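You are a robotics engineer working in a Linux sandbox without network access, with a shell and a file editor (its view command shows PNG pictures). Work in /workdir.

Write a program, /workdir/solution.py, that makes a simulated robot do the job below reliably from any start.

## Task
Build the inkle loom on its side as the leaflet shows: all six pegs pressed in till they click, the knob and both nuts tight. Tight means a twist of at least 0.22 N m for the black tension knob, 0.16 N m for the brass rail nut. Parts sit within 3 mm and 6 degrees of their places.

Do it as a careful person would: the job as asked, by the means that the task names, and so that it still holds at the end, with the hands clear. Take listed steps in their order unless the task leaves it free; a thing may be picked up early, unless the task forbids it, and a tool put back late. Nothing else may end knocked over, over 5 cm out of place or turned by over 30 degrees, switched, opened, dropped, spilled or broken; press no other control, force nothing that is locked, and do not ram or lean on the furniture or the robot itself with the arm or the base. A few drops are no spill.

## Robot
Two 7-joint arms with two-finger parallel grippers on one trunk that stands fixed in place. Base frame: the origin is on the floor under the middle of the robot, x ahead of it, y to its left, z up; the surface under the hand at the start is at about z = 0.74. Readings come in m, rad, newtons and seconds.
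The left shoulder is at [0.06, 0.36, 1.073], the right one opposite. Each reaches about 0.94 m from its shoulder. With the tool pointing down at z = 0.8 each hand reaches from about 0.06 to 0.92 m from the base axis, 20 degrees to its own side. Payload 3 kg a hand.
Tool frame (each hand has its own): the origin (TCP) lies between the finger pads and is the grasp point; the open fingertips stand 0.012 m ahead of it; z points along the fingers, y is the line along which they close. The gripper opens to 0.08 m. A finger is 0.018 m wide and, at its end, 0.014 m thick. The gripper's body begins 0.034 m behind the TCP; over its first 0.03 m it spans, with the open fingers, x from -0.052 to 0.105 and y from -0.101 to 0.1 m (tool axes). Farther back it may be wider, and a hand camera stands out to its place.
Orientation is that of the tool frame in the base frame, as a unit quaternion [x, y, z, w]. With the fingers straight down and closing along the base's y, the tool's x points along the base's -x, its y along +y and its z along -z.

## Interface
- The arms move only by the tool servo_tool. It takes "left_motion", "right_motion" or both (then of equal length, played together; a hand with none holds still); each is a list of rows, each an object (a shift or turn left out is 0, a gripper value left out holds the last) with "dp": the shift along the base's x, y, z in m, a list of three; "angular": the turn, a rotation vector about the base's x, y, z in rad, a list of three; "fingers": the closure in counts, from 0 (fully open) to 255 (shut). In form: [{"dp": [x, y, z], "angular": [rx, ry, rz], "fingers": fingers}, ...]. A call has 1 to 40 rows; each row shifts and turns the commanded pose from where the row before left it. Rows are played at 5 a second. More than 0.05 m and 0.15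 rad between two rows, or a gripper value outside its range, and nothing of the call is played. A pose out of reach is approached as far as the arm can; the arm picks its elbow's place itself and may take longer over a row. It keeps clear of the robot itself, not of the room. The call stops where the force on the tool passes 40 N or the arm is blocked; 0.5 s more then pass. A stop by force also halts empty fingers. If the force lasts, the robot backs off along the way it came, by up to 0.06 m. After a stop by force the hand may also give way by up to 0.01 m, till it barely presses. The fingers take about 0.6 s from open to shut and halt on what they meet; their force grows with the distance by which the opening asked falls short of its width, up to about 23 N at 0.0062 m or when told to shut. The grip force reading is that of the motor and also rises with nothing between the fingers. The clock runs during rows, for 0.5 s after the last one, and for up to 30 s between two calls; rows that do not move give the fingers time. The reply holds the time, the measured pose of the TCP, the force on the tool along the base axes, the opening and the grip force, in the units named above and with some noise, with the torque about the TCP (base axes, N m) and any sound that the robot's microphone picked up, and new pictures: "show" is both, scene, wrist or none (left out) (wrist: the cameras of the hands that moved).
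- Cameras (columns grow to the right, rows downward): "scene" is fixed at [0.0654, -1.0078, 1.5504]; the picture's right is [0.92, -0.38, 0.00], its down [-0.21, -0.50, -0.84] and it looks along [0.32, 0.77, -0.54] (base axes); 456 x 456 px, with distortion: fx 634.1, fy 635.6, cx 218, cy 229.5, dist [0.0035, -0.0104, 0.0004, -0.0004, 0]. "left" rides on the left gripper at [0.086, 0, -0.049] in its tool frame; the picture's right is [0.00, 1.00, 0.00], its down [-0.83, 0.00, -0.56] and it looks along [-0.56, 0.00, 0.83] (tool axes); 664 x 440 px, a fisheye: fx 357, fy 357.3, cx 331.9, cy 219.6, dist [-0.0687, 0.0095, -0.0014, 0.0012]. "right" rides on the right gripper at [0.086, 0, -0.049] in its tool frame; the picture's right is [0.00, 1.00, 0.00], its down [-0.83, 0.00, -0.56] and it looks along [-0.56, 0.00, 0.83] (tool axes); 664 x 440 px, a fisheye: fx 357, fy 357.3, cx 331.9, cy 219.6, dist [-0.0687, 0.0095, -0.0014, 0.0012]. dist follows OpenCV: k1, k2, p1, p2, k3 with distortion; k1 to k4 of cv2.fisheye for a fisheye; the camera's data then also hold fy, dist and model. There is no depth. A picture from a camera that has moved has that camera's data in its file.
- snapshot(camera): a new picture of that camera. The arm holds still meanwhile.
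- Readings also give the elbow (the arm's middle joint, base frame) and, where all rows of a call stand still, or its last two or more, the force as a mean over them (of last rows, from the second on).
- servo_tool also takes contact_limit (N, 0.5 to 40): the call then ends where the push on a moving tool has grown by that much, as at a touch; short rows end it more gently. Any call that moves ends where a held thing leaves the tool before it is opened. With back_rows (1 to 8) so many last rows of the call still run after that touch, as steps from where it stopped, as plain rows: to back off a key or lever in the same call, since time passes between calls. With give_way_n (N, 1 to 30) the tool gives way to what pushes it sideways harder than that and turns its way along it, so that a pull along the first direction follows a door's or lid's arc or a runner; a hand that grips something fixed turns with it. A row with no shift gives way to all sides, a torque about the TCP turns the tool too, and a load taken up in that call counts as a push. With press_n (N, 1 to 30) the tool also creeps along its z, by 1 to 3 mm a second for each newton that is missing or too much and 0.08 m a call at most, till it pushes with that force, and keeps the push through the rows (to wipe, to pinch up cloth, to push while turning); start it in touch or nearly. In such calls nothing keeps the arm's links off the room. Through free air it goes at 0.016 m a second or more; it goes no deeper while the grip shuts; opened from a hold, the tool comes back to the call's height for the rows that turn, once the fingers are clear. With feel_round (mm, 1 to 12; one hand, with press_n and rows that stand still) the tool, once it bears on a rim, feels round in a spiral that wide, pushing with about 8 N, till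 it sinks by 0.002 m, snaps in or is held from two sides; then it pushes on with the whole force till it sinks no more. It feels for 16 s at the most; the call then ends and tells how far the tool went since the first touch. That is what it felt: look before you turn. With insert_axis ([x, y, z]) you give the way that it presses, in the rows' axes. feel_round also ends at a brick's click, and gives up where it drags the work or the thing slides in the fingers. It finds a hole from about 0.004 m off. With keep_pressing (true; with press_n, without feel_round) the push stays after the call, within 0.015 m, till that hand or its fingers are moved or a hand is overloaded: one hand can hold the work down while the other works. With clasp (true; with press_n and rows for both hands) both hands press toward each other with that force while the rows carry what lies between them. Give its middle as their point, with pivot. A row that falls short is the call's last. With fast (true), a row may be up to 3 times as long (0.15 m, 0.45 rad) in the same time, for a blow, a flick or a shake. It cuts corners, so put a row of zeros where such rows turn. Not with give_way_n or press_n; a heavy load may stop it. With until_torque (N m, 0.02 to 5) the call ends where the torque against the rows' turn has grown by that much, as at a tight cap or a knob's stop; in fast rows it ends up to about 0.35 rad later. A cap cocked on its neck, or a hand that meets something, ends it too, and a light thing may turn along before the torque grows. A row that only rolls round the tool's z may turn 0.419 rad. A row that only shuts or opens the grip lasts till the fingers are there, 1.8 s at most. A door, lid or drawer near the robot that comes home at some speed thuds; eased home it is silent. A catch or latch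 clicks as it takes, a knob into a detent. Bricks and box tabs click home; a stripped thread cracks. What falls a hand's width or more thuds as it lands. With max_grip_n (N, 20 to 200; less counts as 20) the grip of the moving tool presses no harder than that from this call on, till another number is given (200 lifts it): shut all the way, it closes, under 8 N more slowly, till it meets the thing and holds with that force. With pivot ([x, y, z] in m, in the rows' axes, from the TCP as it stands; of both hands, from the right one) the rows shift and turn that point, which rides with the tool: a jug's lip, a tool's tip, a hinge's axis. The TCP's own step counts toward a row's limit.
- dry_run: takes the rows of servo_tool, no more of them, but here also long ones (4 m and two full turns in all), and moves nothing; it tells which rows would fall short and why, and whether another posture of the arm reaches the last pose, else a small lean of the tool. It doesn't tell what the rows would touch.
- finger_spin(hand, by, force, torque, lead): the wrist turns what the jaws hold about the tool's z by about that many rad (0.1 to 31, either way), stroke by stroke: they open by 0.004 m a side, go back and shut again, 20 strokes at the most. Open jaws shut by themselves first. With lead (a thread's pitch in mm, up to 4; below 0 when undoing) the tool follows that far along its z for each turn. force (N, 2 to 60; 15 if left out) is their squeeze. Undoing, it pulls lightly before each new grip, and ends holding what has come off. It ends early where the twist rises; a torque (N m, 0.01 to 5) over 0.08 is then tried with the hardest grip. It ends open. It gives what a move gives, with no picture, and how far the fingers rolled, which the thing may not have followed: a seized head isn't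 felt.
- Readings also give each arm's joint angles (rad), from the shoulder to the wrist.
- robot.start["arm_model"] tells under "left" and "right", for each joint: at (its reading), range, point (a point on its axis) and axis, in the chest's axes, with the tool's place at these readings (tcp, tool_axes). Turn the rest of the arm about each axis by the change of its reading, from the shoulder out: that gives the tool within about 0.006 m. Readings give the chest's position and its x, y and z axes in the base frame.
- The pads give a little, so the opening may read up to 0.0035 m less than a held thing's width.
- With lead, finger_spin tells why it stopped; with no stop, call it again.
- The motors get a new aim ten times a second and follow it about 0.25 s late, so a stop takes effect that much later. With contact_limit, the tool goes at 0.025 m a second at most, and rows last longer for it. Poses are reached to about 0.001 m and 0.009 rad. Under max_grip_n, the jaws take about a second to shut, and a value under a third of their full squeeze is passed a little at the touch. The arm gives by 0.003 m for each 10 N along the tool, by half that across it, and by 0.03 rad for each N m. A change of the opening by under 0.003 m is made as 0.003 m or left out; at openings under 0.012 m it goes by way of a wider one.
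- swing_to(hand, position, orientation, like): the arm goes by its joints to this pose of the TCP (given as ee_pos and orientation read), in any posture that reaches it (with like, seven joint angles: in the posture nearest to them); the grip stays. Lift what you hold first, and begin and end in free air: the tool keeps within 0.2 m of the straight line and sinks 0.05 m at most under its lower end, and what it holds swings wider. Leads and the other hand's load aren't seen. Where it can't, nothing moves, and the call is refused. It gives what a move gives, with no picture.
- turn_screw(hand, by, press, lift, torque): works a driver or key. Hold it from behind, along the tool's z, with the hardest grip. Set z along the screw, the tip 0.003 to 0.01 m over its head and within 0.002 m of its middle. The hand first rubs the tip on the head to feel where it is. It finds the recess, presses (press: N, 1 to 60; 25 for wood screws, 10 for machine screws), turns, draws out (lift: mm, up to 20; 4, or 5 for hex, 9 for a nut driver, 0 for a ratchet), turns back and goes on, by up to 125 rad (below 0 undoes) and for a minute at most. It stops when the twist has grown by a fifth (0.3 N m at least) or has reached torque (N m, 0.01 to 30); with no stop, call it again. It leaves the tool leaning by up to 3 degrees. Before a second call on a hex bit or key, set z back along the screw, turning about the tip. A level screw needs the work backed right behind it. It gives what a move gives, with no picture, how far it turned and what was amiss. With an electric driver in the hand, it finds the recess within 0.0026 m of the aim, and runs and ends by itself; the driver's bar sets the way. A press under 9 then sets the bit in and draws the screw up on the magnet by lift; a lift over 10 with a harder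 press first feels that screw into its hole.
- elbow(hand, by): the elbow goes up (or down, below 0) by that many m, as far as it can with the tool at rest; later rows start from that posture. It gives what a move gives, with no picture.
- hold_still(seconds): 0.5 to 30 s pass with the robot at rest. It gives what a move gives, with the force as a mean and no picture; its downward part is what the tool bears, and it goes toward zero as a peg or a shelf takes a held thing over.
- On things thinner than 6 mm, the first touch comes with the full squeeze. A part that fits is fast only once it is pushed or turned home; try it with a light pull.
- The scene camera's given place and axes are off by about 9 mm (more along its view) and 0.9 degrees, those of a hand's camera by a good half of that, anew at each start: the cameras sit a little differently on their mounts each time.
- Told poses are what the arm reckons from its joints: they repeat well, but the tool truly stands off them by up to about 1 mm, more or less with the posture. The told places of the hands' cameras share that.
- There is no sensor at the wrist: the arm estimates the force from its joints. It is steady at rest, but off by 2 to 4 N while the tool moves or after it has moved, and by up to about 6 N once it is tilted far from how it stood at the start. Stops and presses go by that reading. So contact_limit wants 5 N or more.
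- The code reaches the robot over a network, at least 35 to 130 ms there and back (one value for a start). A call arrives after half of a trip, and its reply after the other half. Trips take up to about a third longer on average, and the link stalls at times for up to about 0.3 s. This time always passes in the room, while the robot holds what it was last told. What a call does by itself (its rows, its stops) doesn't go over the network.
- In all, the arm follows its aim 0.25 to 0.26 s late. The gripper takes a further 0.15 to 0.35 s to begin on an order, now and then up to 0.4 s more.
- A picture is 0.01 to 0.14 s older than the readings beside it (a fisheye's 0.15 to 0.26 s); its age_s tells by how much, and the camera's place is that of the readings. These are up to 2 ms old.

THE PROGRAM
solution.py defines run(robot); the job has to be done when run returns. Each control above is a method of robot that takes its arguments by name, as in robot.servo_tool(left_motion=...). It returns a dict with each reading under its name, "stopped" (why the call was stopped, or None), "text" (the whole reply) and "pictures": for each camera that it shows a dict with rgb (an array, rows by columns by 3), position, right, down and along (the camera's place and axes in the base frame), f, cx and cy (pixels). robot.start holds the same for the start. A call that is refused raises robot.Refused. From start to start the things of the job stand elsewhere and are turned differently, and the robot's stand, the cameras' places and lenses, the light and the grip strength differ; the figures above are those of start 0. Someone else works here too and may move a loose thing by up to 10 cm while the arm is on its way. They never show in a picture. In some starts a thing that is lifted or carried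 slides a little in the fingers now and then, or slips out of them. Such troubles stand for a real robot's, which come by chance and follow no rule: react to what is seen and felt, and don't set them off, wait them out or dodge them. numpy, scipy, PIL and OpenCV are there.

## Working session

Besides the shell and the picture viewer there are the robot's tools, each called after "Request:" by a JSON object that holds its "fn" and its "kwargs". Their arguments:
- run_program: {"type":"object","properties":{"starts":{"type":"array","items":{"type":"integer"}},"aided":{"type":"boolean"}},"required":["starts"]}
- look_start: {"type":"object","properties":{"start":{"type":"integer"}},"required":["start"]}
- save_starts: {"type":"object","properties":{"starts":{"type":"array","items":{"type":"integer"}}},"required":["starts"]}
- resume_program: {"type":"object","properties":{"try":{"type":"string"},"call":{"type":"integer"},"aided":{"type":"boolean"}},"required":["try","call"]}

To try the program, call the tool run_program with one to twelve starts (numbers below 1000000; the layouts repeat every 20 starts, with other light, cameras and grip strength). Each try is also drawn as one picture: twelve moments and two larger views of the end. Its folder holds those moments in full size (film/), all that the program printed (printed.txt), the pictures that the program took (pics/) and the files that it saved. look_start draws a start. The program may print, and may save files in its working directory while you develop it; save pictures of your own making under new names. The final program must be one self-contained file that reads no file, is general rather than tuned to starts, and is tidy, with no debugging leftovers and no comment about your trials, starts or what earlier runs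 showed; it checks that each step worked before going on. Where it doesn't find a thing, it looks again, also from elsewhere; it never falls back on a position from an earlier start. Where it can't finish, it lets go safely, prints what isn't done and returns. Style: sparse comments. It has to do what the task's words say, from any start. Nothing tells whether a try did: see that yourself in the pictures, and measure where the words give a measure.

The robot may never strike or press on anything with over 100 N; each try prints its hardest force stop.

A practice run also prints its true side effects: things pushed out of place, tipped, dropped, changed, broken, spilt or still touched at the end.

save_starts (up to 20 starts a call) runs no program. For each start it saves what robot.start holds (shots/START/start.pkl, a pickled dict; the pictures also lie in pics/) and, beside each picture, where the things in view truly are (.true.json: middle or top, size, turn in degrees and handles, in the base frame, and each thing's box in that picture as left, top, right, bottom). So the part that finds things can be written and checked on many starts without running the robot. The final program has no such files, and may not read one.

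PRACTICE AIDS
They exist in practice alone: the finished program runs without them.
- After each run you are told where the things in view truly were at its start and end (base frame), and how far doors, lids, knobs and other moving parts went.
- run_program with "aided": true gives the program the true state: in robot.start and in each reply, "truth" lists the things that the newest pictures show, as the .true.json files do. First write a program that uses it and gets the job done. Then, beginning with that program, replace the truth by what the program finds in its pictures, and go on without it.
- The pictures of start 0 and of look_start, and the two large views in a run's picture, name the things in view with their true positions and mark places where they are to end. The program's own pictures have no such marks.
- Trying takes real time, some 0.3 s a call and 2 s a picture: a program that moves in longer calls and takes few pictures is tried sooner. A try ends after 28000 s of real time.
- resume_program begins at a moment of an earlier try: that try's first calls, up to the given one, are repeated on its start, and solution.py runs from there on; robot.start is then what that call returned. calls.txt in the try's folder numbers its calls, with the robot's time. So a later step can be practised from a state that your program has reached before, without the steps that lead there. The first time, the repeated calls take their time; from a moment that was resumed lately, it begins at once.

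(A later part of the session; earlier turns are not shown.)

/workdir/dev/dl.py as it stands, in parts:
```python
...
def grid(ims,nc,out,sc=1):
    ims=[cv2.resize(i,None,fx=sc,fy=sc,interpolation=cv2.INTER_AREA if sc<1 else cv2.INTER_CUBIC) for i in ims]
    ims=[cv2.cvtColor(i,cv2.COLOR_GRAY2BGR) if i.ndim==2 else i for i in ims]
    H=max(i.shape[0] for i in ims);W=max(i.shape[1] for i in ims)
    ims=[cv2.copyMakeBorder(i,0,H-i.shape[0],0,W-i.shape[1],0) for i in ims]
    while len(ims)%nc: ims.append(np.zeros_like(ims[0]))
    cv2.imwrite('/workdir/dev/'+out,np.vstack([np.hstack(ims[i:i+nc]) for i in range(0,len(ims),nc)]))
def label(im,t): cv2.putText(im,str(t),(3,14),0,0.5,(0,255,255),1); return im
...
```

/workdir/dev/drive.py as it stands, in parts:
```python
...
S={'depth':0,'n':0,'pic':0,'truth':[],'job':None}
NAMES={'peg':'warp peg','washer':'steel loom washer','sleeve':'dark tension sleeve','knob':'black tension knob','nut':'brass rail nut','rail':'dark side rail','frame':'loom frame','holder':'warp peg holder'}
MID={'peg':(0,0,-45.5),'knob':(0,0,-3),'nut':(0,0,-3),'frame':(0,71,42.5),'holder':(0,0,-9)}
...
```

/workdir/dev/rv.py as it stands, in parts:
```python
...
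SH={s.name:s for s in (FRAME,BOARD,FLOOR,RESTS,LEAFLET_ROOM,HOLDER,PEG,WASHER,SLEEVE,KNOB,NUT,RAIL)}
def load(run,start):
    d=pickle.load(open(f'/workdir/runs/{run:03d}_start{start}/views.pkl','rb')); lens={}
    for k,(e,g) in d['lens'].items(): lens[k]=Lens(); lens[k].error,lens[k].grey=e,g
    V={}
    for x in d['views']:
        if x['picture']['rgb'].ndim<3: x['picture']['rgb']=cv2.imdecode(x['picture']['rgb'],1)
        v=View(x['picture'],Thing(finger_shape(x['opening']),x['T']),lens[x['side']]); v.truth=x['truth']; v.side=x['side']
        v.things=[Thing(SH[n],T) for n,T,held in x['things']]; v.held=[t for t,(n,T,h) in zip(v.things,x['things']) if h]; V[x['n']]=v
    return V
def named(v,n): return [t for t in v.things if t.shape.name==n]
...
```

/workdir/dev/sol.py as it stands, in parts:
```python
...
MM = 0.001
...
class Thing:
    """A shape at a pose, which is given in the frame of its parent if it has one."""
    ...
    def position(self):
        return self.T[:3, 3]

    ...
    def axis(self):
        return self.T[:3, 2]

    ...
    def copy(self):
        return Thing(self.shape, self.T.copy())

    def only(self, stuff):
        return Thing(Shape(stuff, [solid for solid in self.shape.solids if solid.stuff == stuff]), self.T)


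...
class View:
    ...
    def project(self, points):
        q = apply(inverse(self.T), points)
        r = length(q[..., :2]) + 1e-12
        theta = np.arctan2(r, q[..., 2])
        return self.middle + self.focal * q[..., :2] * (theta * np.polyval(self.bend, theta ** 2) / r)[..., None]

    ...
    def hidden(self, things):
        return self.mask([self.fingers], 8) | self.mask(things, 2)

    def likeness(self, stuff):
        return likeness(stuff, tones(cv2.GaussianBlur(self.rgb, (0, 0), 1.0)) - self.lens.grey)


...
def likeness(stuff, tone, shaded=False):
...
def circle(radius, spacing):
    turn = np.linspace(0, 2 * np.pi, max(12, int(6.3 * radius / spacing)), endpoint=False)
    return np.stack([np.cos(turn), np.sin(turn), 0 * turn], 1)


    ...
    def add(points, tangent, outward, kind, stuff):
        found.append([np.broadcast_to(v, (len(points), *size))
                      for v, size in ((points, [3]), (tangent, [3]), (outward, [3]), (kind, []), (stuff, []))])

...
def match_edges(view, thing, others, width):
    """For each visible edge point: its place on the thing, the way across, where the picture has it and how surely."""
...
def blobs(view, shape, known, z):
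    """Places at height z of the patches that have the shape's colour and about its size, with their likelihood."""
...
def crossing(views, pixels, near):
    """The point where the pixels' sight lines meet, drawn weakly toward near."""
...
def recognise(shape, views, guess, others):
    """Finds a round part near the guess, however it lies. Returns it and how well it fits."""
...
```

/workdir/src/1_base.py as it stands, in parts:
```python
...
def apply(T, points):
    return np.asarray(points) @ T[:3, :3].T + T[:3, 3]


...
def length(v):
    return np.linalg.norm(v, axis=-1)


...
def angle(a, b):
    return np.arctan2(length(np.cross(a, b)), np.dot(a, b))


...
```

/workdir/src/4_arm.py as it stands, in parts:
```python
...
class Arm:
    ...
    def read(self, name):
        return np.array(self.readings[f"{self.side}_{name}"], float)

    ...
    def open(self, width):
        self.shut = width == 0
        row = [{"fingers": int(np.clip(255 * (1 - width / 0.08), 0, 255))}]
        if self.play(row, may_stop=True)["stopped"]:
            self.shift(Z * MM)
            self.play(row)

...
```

View /workdir/start0/pics/000_scene.png

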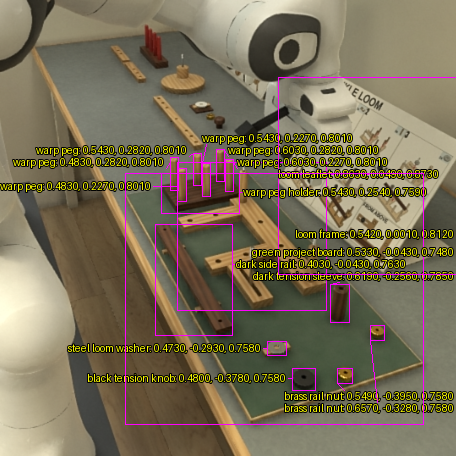

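```bash
cd /workdir/dev; cat > mk_rec.py <<'EOF'
from rv import *
import re,glob
NAMES={'peg':'warp peg','washer':'steel loom washer','sleeve':'dark tension sleeve','knob':'black tension knob','nut':'brass rail nut'}
D=[]
for f in sorted(glob.glob('/workdir/runs/0[23]?_start*/log.txt')):
    r,s=re.search(r'(\d+)_start(\d+)',f).groups(); r=int(r)
    if r<25 or not os.path.exists(f.replace('log.txt','views.pkl')): continue
    try: V=load(r,s)
    except Exception as e: print(f,e); continue
    seen=set()
    for m in re.finditer(r'examine (\w+) \[#\d+ p(\d+)',open(f).read()):
        n=int(m[2])
        if n+2 not in V: continue
        a,b=V[n+1],V[n+2]; target=crossing([a,b],[a.middle,b.middle],np.array([0.5,0,0.76]))
        T=[x for x in b.truth if x['name']==NAMES[m[1]] and length(x['centre']-target)<0.05 and x['centre'][2]<0.8]
        if not T: continue
        t=min(T,key=lambda x:length(x['centre']-target)); key=(m[1],*np.round(t['centre'],2))
        if key in seen: continue
        seen.add(key)
        me=min(named(b,m[1]),key=lambda x:length(x.position-target))
        D.append(dict(id=f'{r}:{s}:{n+1},{n+2}',name=m[1],views=[a,b],others=[o for o in b.things if o is not me],prior=me.T,truth=t,target=target))
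for d in D:
    for v in d['views']: v.rgb=v.rgb.astype(np.uint8); v.truth=None; v.things=None; v.held=None
pickle.dump(D,open('/workdir/data/rec.pkl','wb'))
import collections; print(collections.Counter((d['name'],int(round(d['truth']['tilt']/15)*15)) for d in D))
EOF
sed -i '1i import os' mk_rec.py; python3 mk_rec.py; cat > t24.py <<'EOF'
from rv import *
from multiprocessing import Pool
np.set_printoptions(precision=1,suppress=True,linewidth=200)
D=pickle.load(open('/workdir/data/rec.pkl','rb'))
MID={'peg':(0,0,-45.5),'knob':(0,0,-3),'nut':(0,0,-3)}
def prep(d):
    import copy
    vs=[copy.copy(v) for v in d['views']]
    for v in vs: v.rgb=v.rgb.astype(np.float32)
    return vs,[Thing(SH[o.shape.name],o.T) for o in d['others']]
def one(k):
    d=D[k]; vs,others=prep(d); shape=SH[d['name']]
    g=np.array(d['truth']['centre'])+np.random.RandomState(k).normal(0,0.003,3)
    t,q=recognise(shape,vs,g,others)
    e=(apply(t.T,np.array(MID.get(d['name'],(0,0,0)))*MM)-d['truth']['centre'])*1000
    tilt=np.degrees(angle(t.axis,Z)); dt=abs(tilt-d['truth']['tilt'])
    if d['name'] in('washer','sleeve','peg'): dt=min(dt,abs(180-tilt-d['truth']['tilt']))
    return k,q,e,tilt,dt
if __name__=='__main__':
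    cv2.setNumThreads(1)
    ks=[k for k,d in enumerate(D) if len(sys.argv)<2 or d['name'] in sys.argv[1:]]
    R=Pool(2).map(one,ks); Q={}
    for k,q,e,tilt,dt in R:
        d=D[k]; bad=q<0.36 or length(e)>3.5 or dt>8
        if bad: print(k,d['id'],d['name'],'q%.2f'%q,e,'tilt %.0f/%d'%(tilt,d['truth']['tilt']))
        else: Q.setdefault((d['name'],int(round(d['truth']['tilt']/45)*45)),[]).append(q)
    for k in sorted(Q): print(k,len(Q[k]),'min %.2f mean %.2f'%(min(Q[k]),np.mean(Q[k])))
EOF
time python3 t24.py
```

```text
Counter({('nut', 0): 91, ('knob', 0): 55, ('washer', 0): 44, ('sleeve', 0): 41, ('peg', 90): 11, ('nut', 60): 8, ('nut', 90): 7, ('nut', 180): 7, ('knob', 30): 5, ('knob', 15): 2, ('sleeve', 90): 2, ('peg', 105): 1, ('peg', 120): 1, ('washer', 30): 1, ('peg', 45): 1, ('knob', 150): 1, ('knob', 90): 1, ('knob', 180): 1})
8 25:13:43,44 sleeve q0.20 [-1.4 -0.6  8.9] tilt 90/0
16 25:17:42,43 sleeve q0.40 [-0.2  0.3  6.4] tilt 0/0
32 25:24:43,44 peg q0.12 [-16.8  12.1  30. ] tilt 86/90
40 25:25:100,101 nut q0.34 [ 6.9 -3.8 -6.9] tilt 0/0
54 25:31:45,46 peg q0.11 [-21.8  -0.6  -0.1] tilt 90/90
56 25:9:72,73 peg q0.18 [-6.7 -1.4  0.9] tilt 90/113
57 25:9:110,111 peg q0.12 [-3.4  0.8  6.4] tilt 90/90
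84 27:24:42,43 sleeve q0.31 [-1.1  0.8  3.9] tilt 90/90
95 27:27:43,44 sleeve q0.19 [ 1.1 -1.3  6.7] tilt 90/0
101 27:28:47,48 knob q0.32 [ 1.3 -0.2  0.7] tilt 0/0
110 27:31:41,42 sleeve q0.26 [-1. -3.  7.] tilt 0/0
120 27:34:86,87 nut q0.45 [-0.8 -1.1 -1.4] tilt 33/90
136 29:1004:41,42 sleeve q0.29 [-5.1  2.   7.1] tilt 90/90
144 29:1008:64,65 knob q0.31 [-0.8  1.   0.6] tilt 0/0
166 29:1014:44,45 peg q0.17 [ 1.7  1.  -1.6] tilt 90/43
202 31:108:132,133 peg q0.16 [0.8 1.2 2.3] tilt 90/90
206 32:112:47,48 sleeve q0.17 [ 2.6 -3.4  4.6] tilt 90/0
212 32:113:53,54 knob q0.17 [  5.3   1.1 -10.1] tilt 35/27
214 32:113:68,69 knob q0.21 [ 11.8  -1.7 -30.4] tilt 23/154
215 32:113:77,78 knob q0.14 [ 1.5 -0.9 10.8] tilt 84/90
219 32:113:130,131 nut q0.49 [ 0.8 -1.3 -3.1] tilt 0/90
240 32:117:48,49 sleeve q0.38 [-0.8 -0.8  5.7] tilt 0/0
246 32:118:53,54 knob q0.23 [ 13.4   9.6 -15.5] tilt 20/29
258 32:120:47,48 sleeve q0.18 [-2.3  0.5 11.5] tilt 90/0
268 32:122:47,48 sleeve q0.09 [ 6.4 -1.4  8.2] tilt 90/0
('knob', 0) 55 min 0.42 mean 0.54
('knob', 45) 3 min 0.39 mean 0.49
('knob', 180) 1 min 0.43 mean 0.43
('nut', 0) 90 min 0.62 mean 0.77
('nut', 45) 8 min 0.48 mean 0.70
('nut', 90) 5 min 0.59 mean 0.64
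('nut', 180) 7 min 0.60 mean 0.67
('peg', 90) 8 min 0.42 mean 0.54
('sleeve', 0) 33 min 0.63 mean 0.73
('washer', 0) 44 min 0.48 mean 0.57
('washer', 45) 1 min 0.55 mean 0.55
real	0m59.030s
user	1m50.453s
sys	0m4.293s
```

```bash
cd /workdir/dev; cat > t25.py <<'EOF'
from t24 import *
ims=[]
for k in map(int,sys.argv[1:]):
    d=D[k]; vs,others=prep(d); shape=SH[d['name']]; stuff=shape.solids[0].stuff
    t,q=recognise(shape,vs,np.array(d['truth']['centre']),others)
    row=[]
    for v in vs:
        u=v.project(np.array(d['truth']['centre'])).astype(int); R=85 if d['name'] in('sleeve','peg') else 55
        im=bgr(v,0.8); like=v.likeness(stuff)
        local=match_edges(v,t,others,2)[0]
        for p in v.project(apply(t.T,local)): cv2.circle(im,(int(p[0]*16),int(p[1]*16)),6,(0,0,255),-1,cv2.LINE_AA,4)
        l3=np.repeat(np.uint8(like*255)[...,None],3,2); l3[v.hidden([o.only(stuff) for o in others]),0]=160
        for x in (im,l3): row.append(cv2.resize(np.pad(x,((R,R),(R,R),(0,0)))[u[1]:u[1]+2*R,u[0]:u[0]+2*R],(190,190),interpolation=cv2.INTER_CUBIC))
    ims.append(label(np.hstack(row),'%d q%.2f'%(k,q)))
grid(ims,2,'a.png',1)
EOF
python3 t25.py 8 16 95 110 206 240 258 268 84 136
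```

```text
(no output)
```

View /workdir/dev/a.png

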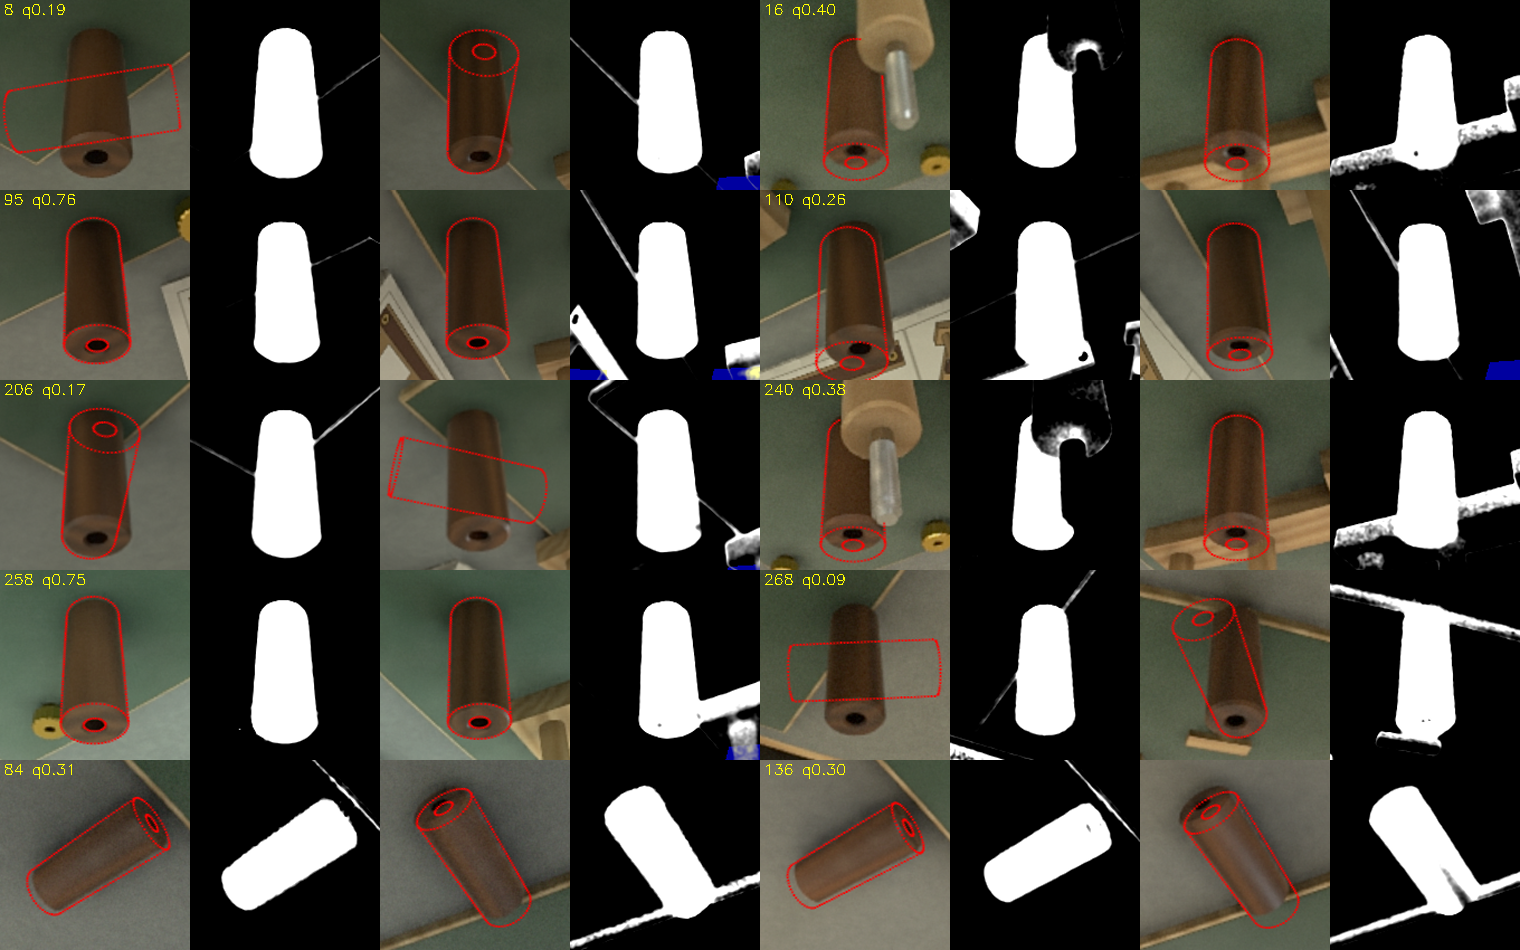

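```bash
cd /workdir/dev; cat > t26.py <<'EOF'
from t24 import *
import sol
f0=sol.fit
def f(thing,*a,**k):
    b=thing.position.copy(); ax=thing.axis.copy(); r=f0(thing,*a,**k); print('  start',(b-c)*1000,ax,'->',(thing.position-c)*1000,thing.axis,'%.2f'%r); return r
sol.fit=f
for k in map(int,sys.argv[1:]):
    d=D[k]; vs,others=prep(d); shape=SH[d['name']]; c=np.array(d['truth']['centre']); print(k)
    for v in vs: print([((p-c)*1000,round(s,2)) for p,s in blobs(v,shape,[o.only(shape.solids[0].stuff) for o in others],c[2]) if length(p-c)<0.08])
    recognise(shape,vs,c,others)
EOF
python3 t26.py 8 206; python3 t25.py 32 54 56 57 166 202 212 214 215 246 120 219 40 101
```

```text
8
[(array([ 5.7, -5.2,  0. ]), np.float64(0.98))]
[(array([2.7, 7.5, 0. ]), np.float64(0.98))]
  start [-0.6  1.1  1.8] [0. 0. 1.] -> [-0.3  0.4 -0.2] [-0. -0.  1.] 0.18
  start [-0.6  2.4 10.7] [0.5 0.9 0. ] -> [-0.1  1.1  9.2] [ 0.6  0.8 -0.1] 0.24
  start [-0.6  2.4 10.7] [-0.5 -0.9  0. ] -> [-0.1  1.1  9.2] [-0.6 -0.8  0.1] 0.24
  start [-2.2 -1.6 11.9] [-0.5  0.9  0. ] -> [-1.5 -2.4 11.2] [-0.5  0.9 -0. ] 0.11
  start [-2.2 -1.6 11.9] [ 0.5 -0.9  0. ] -> [-1.4 -2.2 11.4] [ 0.5 -0.9  0. ] 0.11
  start [ 0.8 -0.4  9.6] [-0.9  0.5  0. ] -> [-0.1 -0.4  8.8] [-0.8  0.5  0.1] 0.09
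  start [ 0.8 -0.4  9.6] [ 0.9 -0.5  0. ] -> [-0.1 -0.4  8.7] [ 0.8 -0.5 -0.1] 0.09
  start [-0.1  1.1  9.2] [ 0.6  0.8 -0. ] -> [-1.3 -0.6  8.9] [ 0.6  0.8 -0. ] 0.25
206
[(array([ 5.4, -5.8,  0. ]), np.float64(0.98))]
[(array([3.4, 5.7, 0. ]), np.float64(0.98))]
  start [0.  0.3 1.1] [0. 0. 1.] -> [ 0.  -0.1 -0.7] [-0. -0.  1.] 0.16
  start [-0.8  1.9 10. ] [0.5 0.9 0. ] -> [1.  1.8 6.8] [ 0.5  0.9 -0. ] 0.20
  start [-0.8  1.9 10. ] [-0.5 -0.9  0. ] -> [1.  1.8 6.8] [-0.5 -0.9  0. ] 0.20
  start [-1.2 -2.1 10.3] [-0.5  0.9  0. ] -> [ 1.4 -1.7  6.6] [-0.5  0.8  0.1] 0.24
  start [-1.2 -2.1 10.3] [ 0.5 -0.9  0. ] -> [ 1.4 -1.7  6.6] [ 0.5 -0.8 -0.1] 0.24
  start [ 1.4 -0.7  8.2] [-0.9  0.5  0. ] -> [-0.5 -0.8  7.4] [-0.8  0.5  0. ] 0.07
  start [ 1.4 -0.7  8.2] [ 0.9 -0.5  0. ] -> [-0.5 -0.6  7.3] [ 0.8 -0.6 -0. ] 0.07
  start [ 1.4 -1.7  6.6] [ 0.5 -0.8 -0. ] -> [ 2.6 -3.4  4.6] [ 0.5 -0.8 -0. ] 0.22
```

View /workdir/dev/a.png

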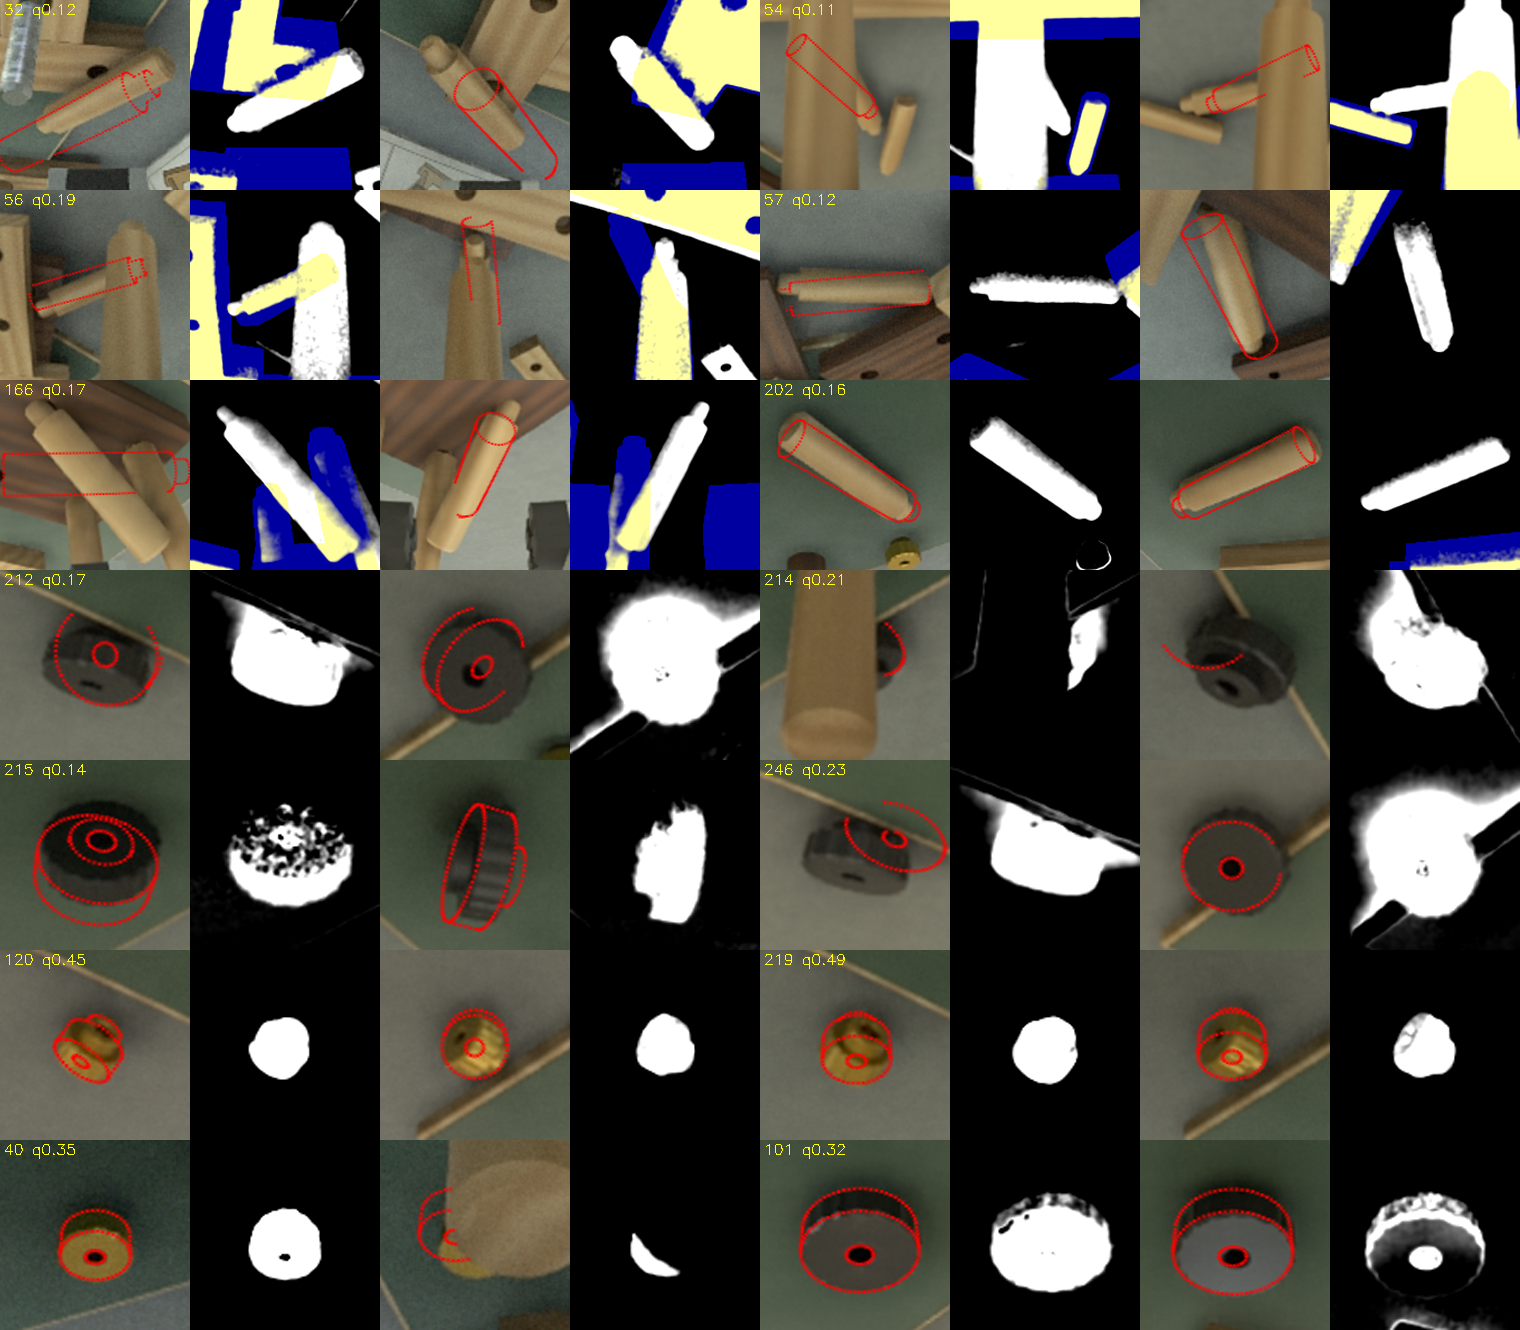

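```bash
cd /workdir; ls; wc -l src/*.py; cat build.sh; cat src/3_vision.py
```

```text
build.sh
data
dev
pics
runs
shots
solution.py
src
src_027
src_029
start0
   85 src/1_base.py
  177 src/2_shapes.py
  382 src/3_vision.py
  188 src/4_arm.py
  119 src/5_cell.py
  192 src/6_bench.py
  555 src/7_job.py
 1698 total
#!/bin/bash
cat /workdir/src/[0-9]_*.py > /workdir/dev/sol.py
# ---------------------------------------------------------------- pictures

CAMERA = np.array([0.086, 0.0, -0.049])
GAZE = np.array([-0.5625, 0.0, 0.8268])
BOARD_TONE = np.array([-0.22, -0.19, -0.5])
SILHOUETTE, CREASE, BORE = range(3)


class Lens:
    """What is learnt of one camera: its mounting error (a shift, then a turn) and its grey."""

    def __init__(self):
        self.error, self.grey = np.zeros(6), None


class View:
    """A picture of a hand's fisheye camera."""

    def __init__(self, picture, fingers, lens):
        self.fingers, self.lens = fingers, lens
        axes = np.array([picture["right"], picture["down"], picture["along"]]).T
        self.told = pose(picture["position"], rot(rotvec(axes)))
        self.focal = np.array([picture["f"], picture["fy"]])
        self.middle = np.array([picture["cx"], picture["cy"]])
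        self.bend = np.append(picture["dist"][3::-1], 1)
        self.rgb = picture["rgb"].astype(np.float32)
        if lens.grey is None:
            spots = self.project(np.mgrid[0.35:0.66:0.004, -0.3:0.3:0.004, BOARD_Z:1][..., 0].T)
            seen = tones(sample(cv2.blur(self.rgb, (5, 5)), spots)[self.shows(spots)])
            lens.grey = np.median(seen[seen[:, 0] < np.percentile(seen[:, 0], 40)], 0) - BOARD_TONE

    @property
    def T(self):
        return self.told @ pose(self.lens.error[:3], rot(self.lens.error[3:]))

    def project(self, points):
        q = apply(inverse(self.T), points)
        r = length(q[..., :2]) + 1e-12
        theta = np.arctan2(r, q[..., 2])
        return self.middle + self.focal * q[..., :2] * (theta * np.polyval(self.bend, theta ** 2) / r)[..., None]

    def rays(self, pixels):
        q = (np.asarray(pixels, float) - self.middle) / self.focal
        theta = bent = length(q)
        for _ in range(8):
            theta = bent / np.polyval(self.bend, theta ** 2)
        return np.concatenate([unit(q) * np.sin(theta)[..., None], np.cos(theta)[..., None]], -1) @ self.T[:3, :3].T

    def on_level(self, pixels, z):
        rays, eye = self.rays(pixels), self.T[:3, 3]
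        return eye + rays * ((z - eye[2]) / np.minimum(rays[..., 2:], -0.01))

    def pixels(self):
        return np.mgrid[:self.rgb.shape[1], :self.rgb.shape[0]].T

    def shows(self, pixels, margin=6):
        size = np.array(self.rgb.shape[1::-1])
        inside = ((pixels > margin) & (pixels < size - 1 - margin)).all(-1)
        return inside & (length((pixels - self.middle) / self.focal) < 0.95)

    def mask(self, things, grow=0):
        image = np.zeros(self.rgb.shape[:2], np.uint8)
        for thing in things:
            for solid in thing.shape.solids:
                pixels = self.project(apply(thing.T, surface_points(solid, 0.03)))
                pixels = pixels[length((pixels - self.middle) / self.focal) < 1.3]
                if len(pixels):
                    cv2.fillConvexPoly(image, cv2.convexHull(np.int32(pixels * 8)), 1, shift=3)
        return cv2.dilate(image, np.ones((2 * grow + 1,) * 2)) > 0

    def hidden(self, things):
        return self.mask([self.fingers], 8) | self.mask(things, 2)

    def likeness(self, stuff):
        return likeness(stuff, tones(cv2.GaussianBlur(self.rgb, (0, 0), 1.0)) - self.lens.grey)


def sample(image, pixels):
    pixels = pixels.astype(np.float32)
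    return cv2.remap(image, pixels[..., 0], pixels[..., 1], cv2.INTER_LINEAR, borderMode=cv2.BORDER_REPLICATE)


def tones(rgb):
    """Red over green, blue over green and brightness, all as logarithms."""
    red, green, blue = np.moveaxis(np.log(rgb + 4), -1, 0)
    return np.stack([red - green, blue - green, green], -1)


def ramp(x, zero, one):
    return np.clip((x - zero) / (one - zero), 0, 1)


def likeness(stuff, tone, shaded=False):
    red, blue, light = np.moveaxis(tone, -1, 0)
    if stuff == "wood" and shaded:
        return ramp(red, 0.07, 0.16)
    if stuff == "green":
        return ramp(red, -0.06, -0.14)
    brass = ramp(blue - 0.2 * light, -0.5, -0.68)
    if stuff == "brass":
        return brass
    if stuff in ("wood", "dark wood"):
        dark = ramp(0.5 * red + 0.8 * blue - 0.35 * light, -0.1, 0.02)
        return ramp(red, 0.07, 0.16) * (dark if stuff == "dark wood" else (1 - dark) * (1 - brass))
    neutral = ramp(red, -0.13, -0.05) * ramp(red, 0.2, 0.12) * ramp(blue, -0.3, -0.16)
    return neutral * (ramp(light, -0.35, -0.6) if stuff == "black" else ramp(light, -0.6, -0.2))


# ---------------------------------------------------------------- fitting shapes to edges

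def circle(radius, spacing):
    turn = np.linspace(0, 2 * np.pi, max(12, int(6.3 * radius / spacing)), endpoint=False)
    return np.stack([np.cos(turn), np.sin(turn), 0 * turn], 1)


def outline(shape, eye, spacing):
    """Points on the edges that face the eye: place, tangent, outward way, kind and stuff."""
    found = []

    def add(points, tangent, outward, kind, stuff):
        found.append([np.broadcast_to(v, (len(points), *size))
                      for v, size in ((points, [3]), (tangent, [3]), (outward, [3]), (kind, []), (stuff, []))])

    def along(half):
        count = max(1, int(2 * half / spacing))
        return half * ((2 * np.arange(count)[:, None] + 1) / count - 1)

    for centre, half, is_round, stuff in shape.solids:
        e = eye - centre
        if stuff == "plain":
            continue
        if is_round:
            radial = circle(half[0], spacing)
            side = radial @ e > half[0]
            for cap in (Z, -Z):
                face = cap @ e > half[2]
                r, kind = radial[side | face], (side & face)[side | face] * CREASE
                add(centre + r * half[0] + cap * half[2], np.cross(Z, r), r + cap, kind, stuff)
            for sign in (1, -1) if length(e[:2]) > half[0] else ():
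                r = rot(Z * (heading(e) + sign * np.arccos(half[0] / length(e[:2]))))[:, 0]
                add(centre + r * half[0] + Z * along(half[2]), Z, r, SILHOUETTE, stuff)
            continue
        for tangent, a, b in ((X, Y, Z), (Y, Z, X), (Z, X, Y)):
            for m, n in product((a, -a), (b, -b)):
                facing = [face @ e > abs(face @ half) for face in (m, n)]
                if any(facing):
                    points = centre + (m + n) * half + tangent * along(tangent @ half)
                    add(points, tangent, m + n, all(facing) * CREASE, stuff)
    for centre, radius, facing in shape.bores:
        if facing * unit(eye - centre)[2] > 0.25:
            radial = circle(radius, spacing / 1.5)
            add(centre + radial * radius, np.cross(Z, radial), -radial, BORE, shape.solids[0].stuff)
    return [np.concatenate(column) for column in zip(*found)]


def match_edges(view, thing, others, width):
    """For each visible edge point: its place on the thing, the way across, where the picture has it and how surely."""
    T, eye = thing.T, view.T[:3, 3]
    size = thing.shape.solids[0].half.max()
    spacing = max(length(T[:3, 3] - eye), 0.09) / view.focal[0] * (3 if size < 0.06 else 6)
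    local, tangent, outward, kind, stuff = outline(thing.shape, apply(inverse(T), eye), spacing)
    points, tangent, outward = apply(T, local), tangent @ T[:3, :3].T, outward @ T[:3, :3].T
    across = unit(np.cross(points - eye, tangent))
    across *= np.sign((across * outward).sum(1))[:, None]
    pixels, depth = view.project(points), length(points - eye)
    scene = Scene([thing, view.fingers, *others]).toward(eye, points)
    reach, behind = scene.cast(eye, unit(points + 0.9 * MM * across - eye))
    keep = view.shows(pixels) & (reach > depth - 3 * MM)
    keep &= ~((kind == SILHOUETTE) & (behind == stuff) & (reach < depth + 4 * MM))
    keep &= abs((unit(points - eye) * tangent).sum(1)) < 0.97
    kind = np.where((kind == SILHOUETTE) & (behind == stuff), CREASE, kind)
    local, points, tangent, across, pixels, kind, stuff = (
        v[keep] for v in (local, points, tangent, across, pixels, kind, stuff))
    if not len(local):
        return local, pixels, pixels, np.zeros(0), kind
    run = unit(view.project(points + tangent * 1e-4) - pixels)
    normal = run[:, ::-1] * [1, -1]
    normal *= np.sign(((view.project(points + across * 1e-4) - pixels) * normal).sum(1))[:, None]
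    steps = np.arange(-width - 3, width + 4)
    line = pixels[:, None] + steps[:, None] * normal[:, None]
    rgb = np.mean([sample(view.rgb, line + s * run[:, None]) for s in (-1.8, -0.6, 0.6, 1.8)], 0)
    change = (rgb[:, 3:-1] - rgb[:, 1:-3] + 0.3 * (rgb[:, 4:] - rgb[:, :-4])) / (rgb.mean(1, keepdims=True) + 12)
    brighter = change.mean(2)
    step = np.sqrt(brighter ** 2 + 5 * ((change - brighter[..., None]) ** 2).sum(2))
    before, peak, after = step[:, :-2], step[:, 1:-1], step[:, 2:]
    tone, like = tones(rgb) - view.lens.grey, np.zeros(rgb.shape[:2])
    for name in set(stuff):
        like[stuff == name] = likeness(name, tone[stuff == name], shaded=thing.shape is FRAME)
    inside, outside = (like[:, :-6] + like[:, 1:-5]) / 2, (like[:, 6:] + like[:, 5:-1]) / 2
    apt = np.choose(kind[:, None], [(0.2 + 0.8 * inside) * (1 - 0.7 * outside),
                                    0.1 + 0.5 * inside * outside,
                                    (0.4 + 0.6 * inside) * (brighter[:, 1:-1] < 0)])
    score = apt * (peak >= np.maximum(before, after)) * peak ** 2 / (peak ** 2 + 0.15 ** 2)
    best = np.arange(len(score)), (score * np.exp(-0.5 * (steps[3:-3] / width) ** 2)).argmax(1)
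    fraction = np.clip((after - before) / (2 * (2 * peak - before - after) + 1e-9), -0.5, 0.5)
    offset = steps[3:-3][best[1]] + fraction[best]
    return local, normal, pixels + offset[:, None] * normal, score[best], kind


def fit(thing, views, others, slack, widths=(6, 4, 2), lens=False):
    """Moves the thing onto its edges in the pictures and returns how well they agree, from 0 to 1.

    slack tells how far it may be off: shifts in mm and turns in degrees, in its parent's axes.
    """
    axes = np.eye(3) if thing.parent is None else thing.parent.T[:3, :3]
    sigma = np.array([*slack, 6, 6, 6, 0.6, 0.6, 0.6]) * np.tile([MM] * 3 + [np.pi / 180] * 3, 2) + 1e-7
    count, moved = 12 if lens else 6, np.append(np.zeros(6), views[0].lens.error)
    for width in widths:
        matches = [match_edges(view, thing, others, width) for view in views]
        weight, kind = (np.concatenate([m[k] for m in matches]) for k in (3, 4))
        if len(weight) < 12:
            return 0.0
        for _ in range(3):
            rows, misses = [], []
            for view, (local, normal, seen, *_) in zip(views, matches):
                points, camera = apply(thing.T, local), view.T
                spots = view.project(points[:, None] + np.eye(4, 3, -1) * 1e-5)
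                pull = ((spots[:, 1:] - spots[:, :1]) @ normal[..., None])[..., 0] * 1e5
                misses.append(((seen - spots[:, 0]) * normal).sum(1))
                rows.append(np.hstack([pull @ axes, np.cross(points - thing.position, pull) @ axes,
                                       -pull @ camera[:3, :3],
                                       -np.cross(points - camera[:3, 3], pull) @ camera[:3, :3]]))
            J, miss = np.vstack(rows)[:, :count], np.concatenate(misses)
            w = weight / (1 + (miss / (0.3 * width)) ** 2) * np.where(kind == BORE, 3, 1) / (0.5 * width) ** 2
            step = np.linalg.solve(J.T @ (J * w[:, None]) + np.diag(sigma[:count] ** -2.0),
                                   J.T @ (w * miss) - (moved / sigma ** 2)[:count])
            moved[:count] += step
            thing.put(pose(thing.position + axes @ step[:3], rot(axes @ step[3:6]) @ thing.T[:3, :3]), thing.parent)
            if lens:
                views[0].lens.error = moved[6:].copy()
    return float((weight * np.exp(-0.5 * (miss / 1.2) ** 2)).sum() / np.where(kind == CREASE, 0.6, 1).sum())


def quality(thing, view, others):
    return fit(thing.copy(), [view], others, [0] * 6, (2,))


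# ---------------------------------------------------------------- finding things

def find_flat(shape, views, z, yaws, hidden=(), allowed=None):
    """The pose at which a flat thing's footprint best matches its colour, and that match."""
    cell, band, corner = 0.003, 6, np.array([0.05, -0.9])
    grid = np.mgrid[corner[0]:1.05:cell, corner[1]:0.9:cell, z:z + 0.5][..., 0].transpose(1, 2, 0)
    total, weight = np.zeros(grid.shape[:2]), np.full(grid.shape[:2], 1e-6)
    for view in views:
        pixels = view.project(grid)
        free = sample(np.float32(~view.hidden(hidden)), pixels) * view.shows(pixels)
        free = free / length(grid - view.T[:3, 3]) ** 4
        total += free * (sample(np.float32(view.likeness(shape.solids[0].stuff)), pixels) - 0.3)
        weight += free
    chart = np.float32(total / weight if allowed is None else np.where(allowed(grid), total / weight, -0.3))
    plates = [s for s in shape.solids if not s.round]
    radius = int(max(length(abs(s.centre) + s.half) for s in plates) / cell) + band
    best = (-1, None)
    for yaw in yaws:
        inner = np.zeros((2 * radius + 1,) * 2, np.uint8)
        for plate in plates:
            corners = (surface_points(plate, 9) @ rot(Z * yaw).T)[:, 1::-1] / cell + radius
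            cv2.fillConvexPoly(inner, cv2.convexHull(np.int32(corners * 8)), 1, shift=3)
        disc = cv2.getStructuringElement(cv2.MORPH_ELLIPSE, (2 * band + 1,) * 2)
        outer, inner = cv2.dilate(inner, disc) - inner, inner - cv2.erode(inner, disc)
        kernel = np.float32(inner / inner.sum() - outer / outer.sum())
        score = cv2.filter2D(chart, -1, kernel, borderType=cv2.BORDER_CONSTANT)
        at = np.unravel_index(score.argmax(), score.shape)
        if score[at] > best[0]:
            best = score[at], pose(grid[at], rot(Z * yaw))
    return best[1], best[0]


def find_sheet(views, poses):
    """Which pose of the leaflet has its lower rim lightest against the table, and by how much."""
    rim = [((0, y, 0), -Z) for y in np.arange(-0.18, 0.19, 0.03)]
    rim += [((0, side * 0.21, z), side * Y) for side in (-1, 1) for z in (0.02, 0.04, 0.06, 0.08)]
    pairs = np.array([[point + outward * 0.007 * sign for point, outward in rim] for sign in (-1, 1)])
    points = np.einsum("nij,skj->snki", poses[:, :3, :3], pairs) + poses[:, None, :3, 3]
    total, count = 0, 1
    for view in views:
        light = cv2.morphologyEx(cv2.blur(tones(view.rgb)[..., 2], (3, 3)), cv2.MORPH_CLOSE, np.ones((9, 9)))
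        free = np.float32(view.shows(view.pixels()) & ~view.hidden([]) & (view.likeness("green") < 0.3))
        inner, outer = view.project(points)
        seen = sample(free, inner) * sample(free, outer)
        total = total + (seen * np.clip(sample(light, inner) - sample(light, outer), -0.15, 0.15)).sum(1)
        count = count + seen.sum(1)
    contrast = total / (count + len(rim) / 2)
    return poses[contrast.argmax()], contrast.max()


def fit_best(thing, starts, views, others, slack, widths=(6, 4, 2), lead=0.0):
    """Fits from several poses and keeps the best; the first has a lead over the rest."""
    trials = [Thing(thing.shape, None).put(T, thing.parent) for T in starts]
    qualities = [fit(trial, views, others, slack, widths) for trial in trials]
    best = np.argmax([qualities[0] + lead, *qualities[1:]])
    thing.local = trials[best].local
    return qualities[best]


def blobs(view, shape, known, z):
    """Places at height z of the patches that have the shape's colour and about its size, with their likelihood."""
    like = view.likeness(shape.solids[0].stuff)
    free = view.shows(view.pixels()) & ~view.hidden(known)
    mask = cv2.morphologyEx(np.uint8((like > 0.5) & free), cv2.MORPH_OPEN, np.ones((4, 4)))
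    count, labels, stats, middles = cv2.connectedComponentsWithStats(mask)
    width, height = 2 * shape.solids[0].half[1:]
    found = []
    for k in range(1, count):
        place = view.on_level(middles[k], z)
        area = stats[k, 4] * (length(place - view.T[:3, 3]) / view.focal[0]) ** 2 / (0.8 * width * max(width, height))
        if 0.2 < area < 3:
            found.append((place, like[labels == k].mean() * min(area, 1, 1.5 / area)))
    return found


def overlap(thing, view, like, known):
    """How well the thing's silhouette covers its colour, from 0 to 1."""
    mask = view.mask([thing])
    near = (cv2.dilate(np.uint8(mask), np.ones((17, 17))) > 0) & ~(known & ~mask)
    return like[mask].sum() / (mask.sum() + like[near & ~mask].sum() + 1e-6)


def crossing(views, pixels, near):
    """The point where the pixels' sight lines meet, drawn weakly toward near."""
    normal, right = 1e-3 * np.eye(3), 1e-3 * near
    for view, pixel in zip(views, pixels):
        ray = view.rays(pixel)
        across = np.eye(3) - np.outer(ray, ray)
        normal, right = normal + across, right + across @ view.T[:3, 3]
    return np.linalg.solve(normal, right)


def darkest_spot(view, shape, place):
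    scale = view.focal[0] / length(place - view.T[:3, 3])
    light, size = tones(view.rgb)[..., 2], shape.bores[0].radius * scale
    contrast = cv2.GaussianBlur(light, (0, 0), 1.5 * size) - cv2.GaussianBlur(light, (0, 0), 0.5 * size)
    contrast[length(view.pixels() - view.project(place)) > shape.solids[0].half.max() * scale] = 0
    return np.unravel_index(contrast.argmax(), contrast.shape)[::-1]


def recognise(shape, views, guess, others):
    """Finds a round part near the guess, however it lies. Returns it and how well it fits."""
    stuff = shape.solids[0].stuff
    alike = [thing.only(stuff) for thing in others]
    pixels = []
    for view in views:
        places = [place for place, _ in blobs(view, shape, alike, guess[2]) if length(place - guess) < 0.05]
        pixels.append(view.project(min(places, key=lambda place: length(place - guess), default=guess)))
    middle = crossing(views, pixels, guess)
    colours = [(view, view.likeness(stuff), view.mask(alike, 2)) for view in views]

    def cover(thing):
        return np.mean([overlap(thing, *colour) for colour in colours])

    def turns(tilts):
        return [rot(Z * yaw) @ rot(Y * tilt) for tilt in np.radians(tilts)
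                for yaw in np.radians(np.arange(0, 360, 30 if 0 < tilt < 3 else 360))]

    trials = []
    for axes in turns({"sleeve": (0, 90), "washer": (0,), "peg": (90,)}.get(shape.name, (0, 45, 90, 180))):
        thing = Thing(shape, pose(middle - axes @ shape.solids[0].centre, axes))
        centres = [view.pixels()[view.mask([thing])] for view in views]
        if all(len(c) for c in centres):
            trials.append(thing.put(shifted(thing.T, middle - crossing(views, [c.mean(0) for c in centres], middle))))
    groups = [trials]
    if shape.name in ("knob", "nut"):
        mouth = crossing(views, [darkest_spot(view, shape, middle) for view in views], middle)
        groups.append([Thing(shape, pose(mouth - axes @ shape.bores[int(axes[2, 2] < 0)].centre, axes))
                       for axes in turns((0, 25, 180))])
    scored = [(0.0, Thing(shape, pose(guess)))]
    for group in groups:
        for thing in sorted(group, key=lambda thing: -cover(thing) - (abs(thing.axis[2]) > 0.99))[:7]:
            edges = fit(thing, views, others, (6, 6, 6, 20, 20, 20), (6, 4, 3, 2))
            scored.append((edges * np.sqrt(cover(thing)), thing))
    score, thing = max(scored, key=lambda pair: pair[0])
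    tilt = angle(thing.axis, Z)
    error = tilt - np.round(tilt / (np.pi / 2)) * np.pi / 2
    level = Thing(shape, pose(thing.position, rot(unit(np.cross(thing.axis, Z)) * error) @ thing.T[:3, :3]))
    if abs(error) < 0.3:
        level_score = fit(level, views, others, (4, 4, 4, 0, 0, 10), (4, 3, 2)) * np.sqrt(cover(level))
        if level_score > 0.9 * score or abs(error) < 0.04:
            return level, level_score
    return thing, score
```

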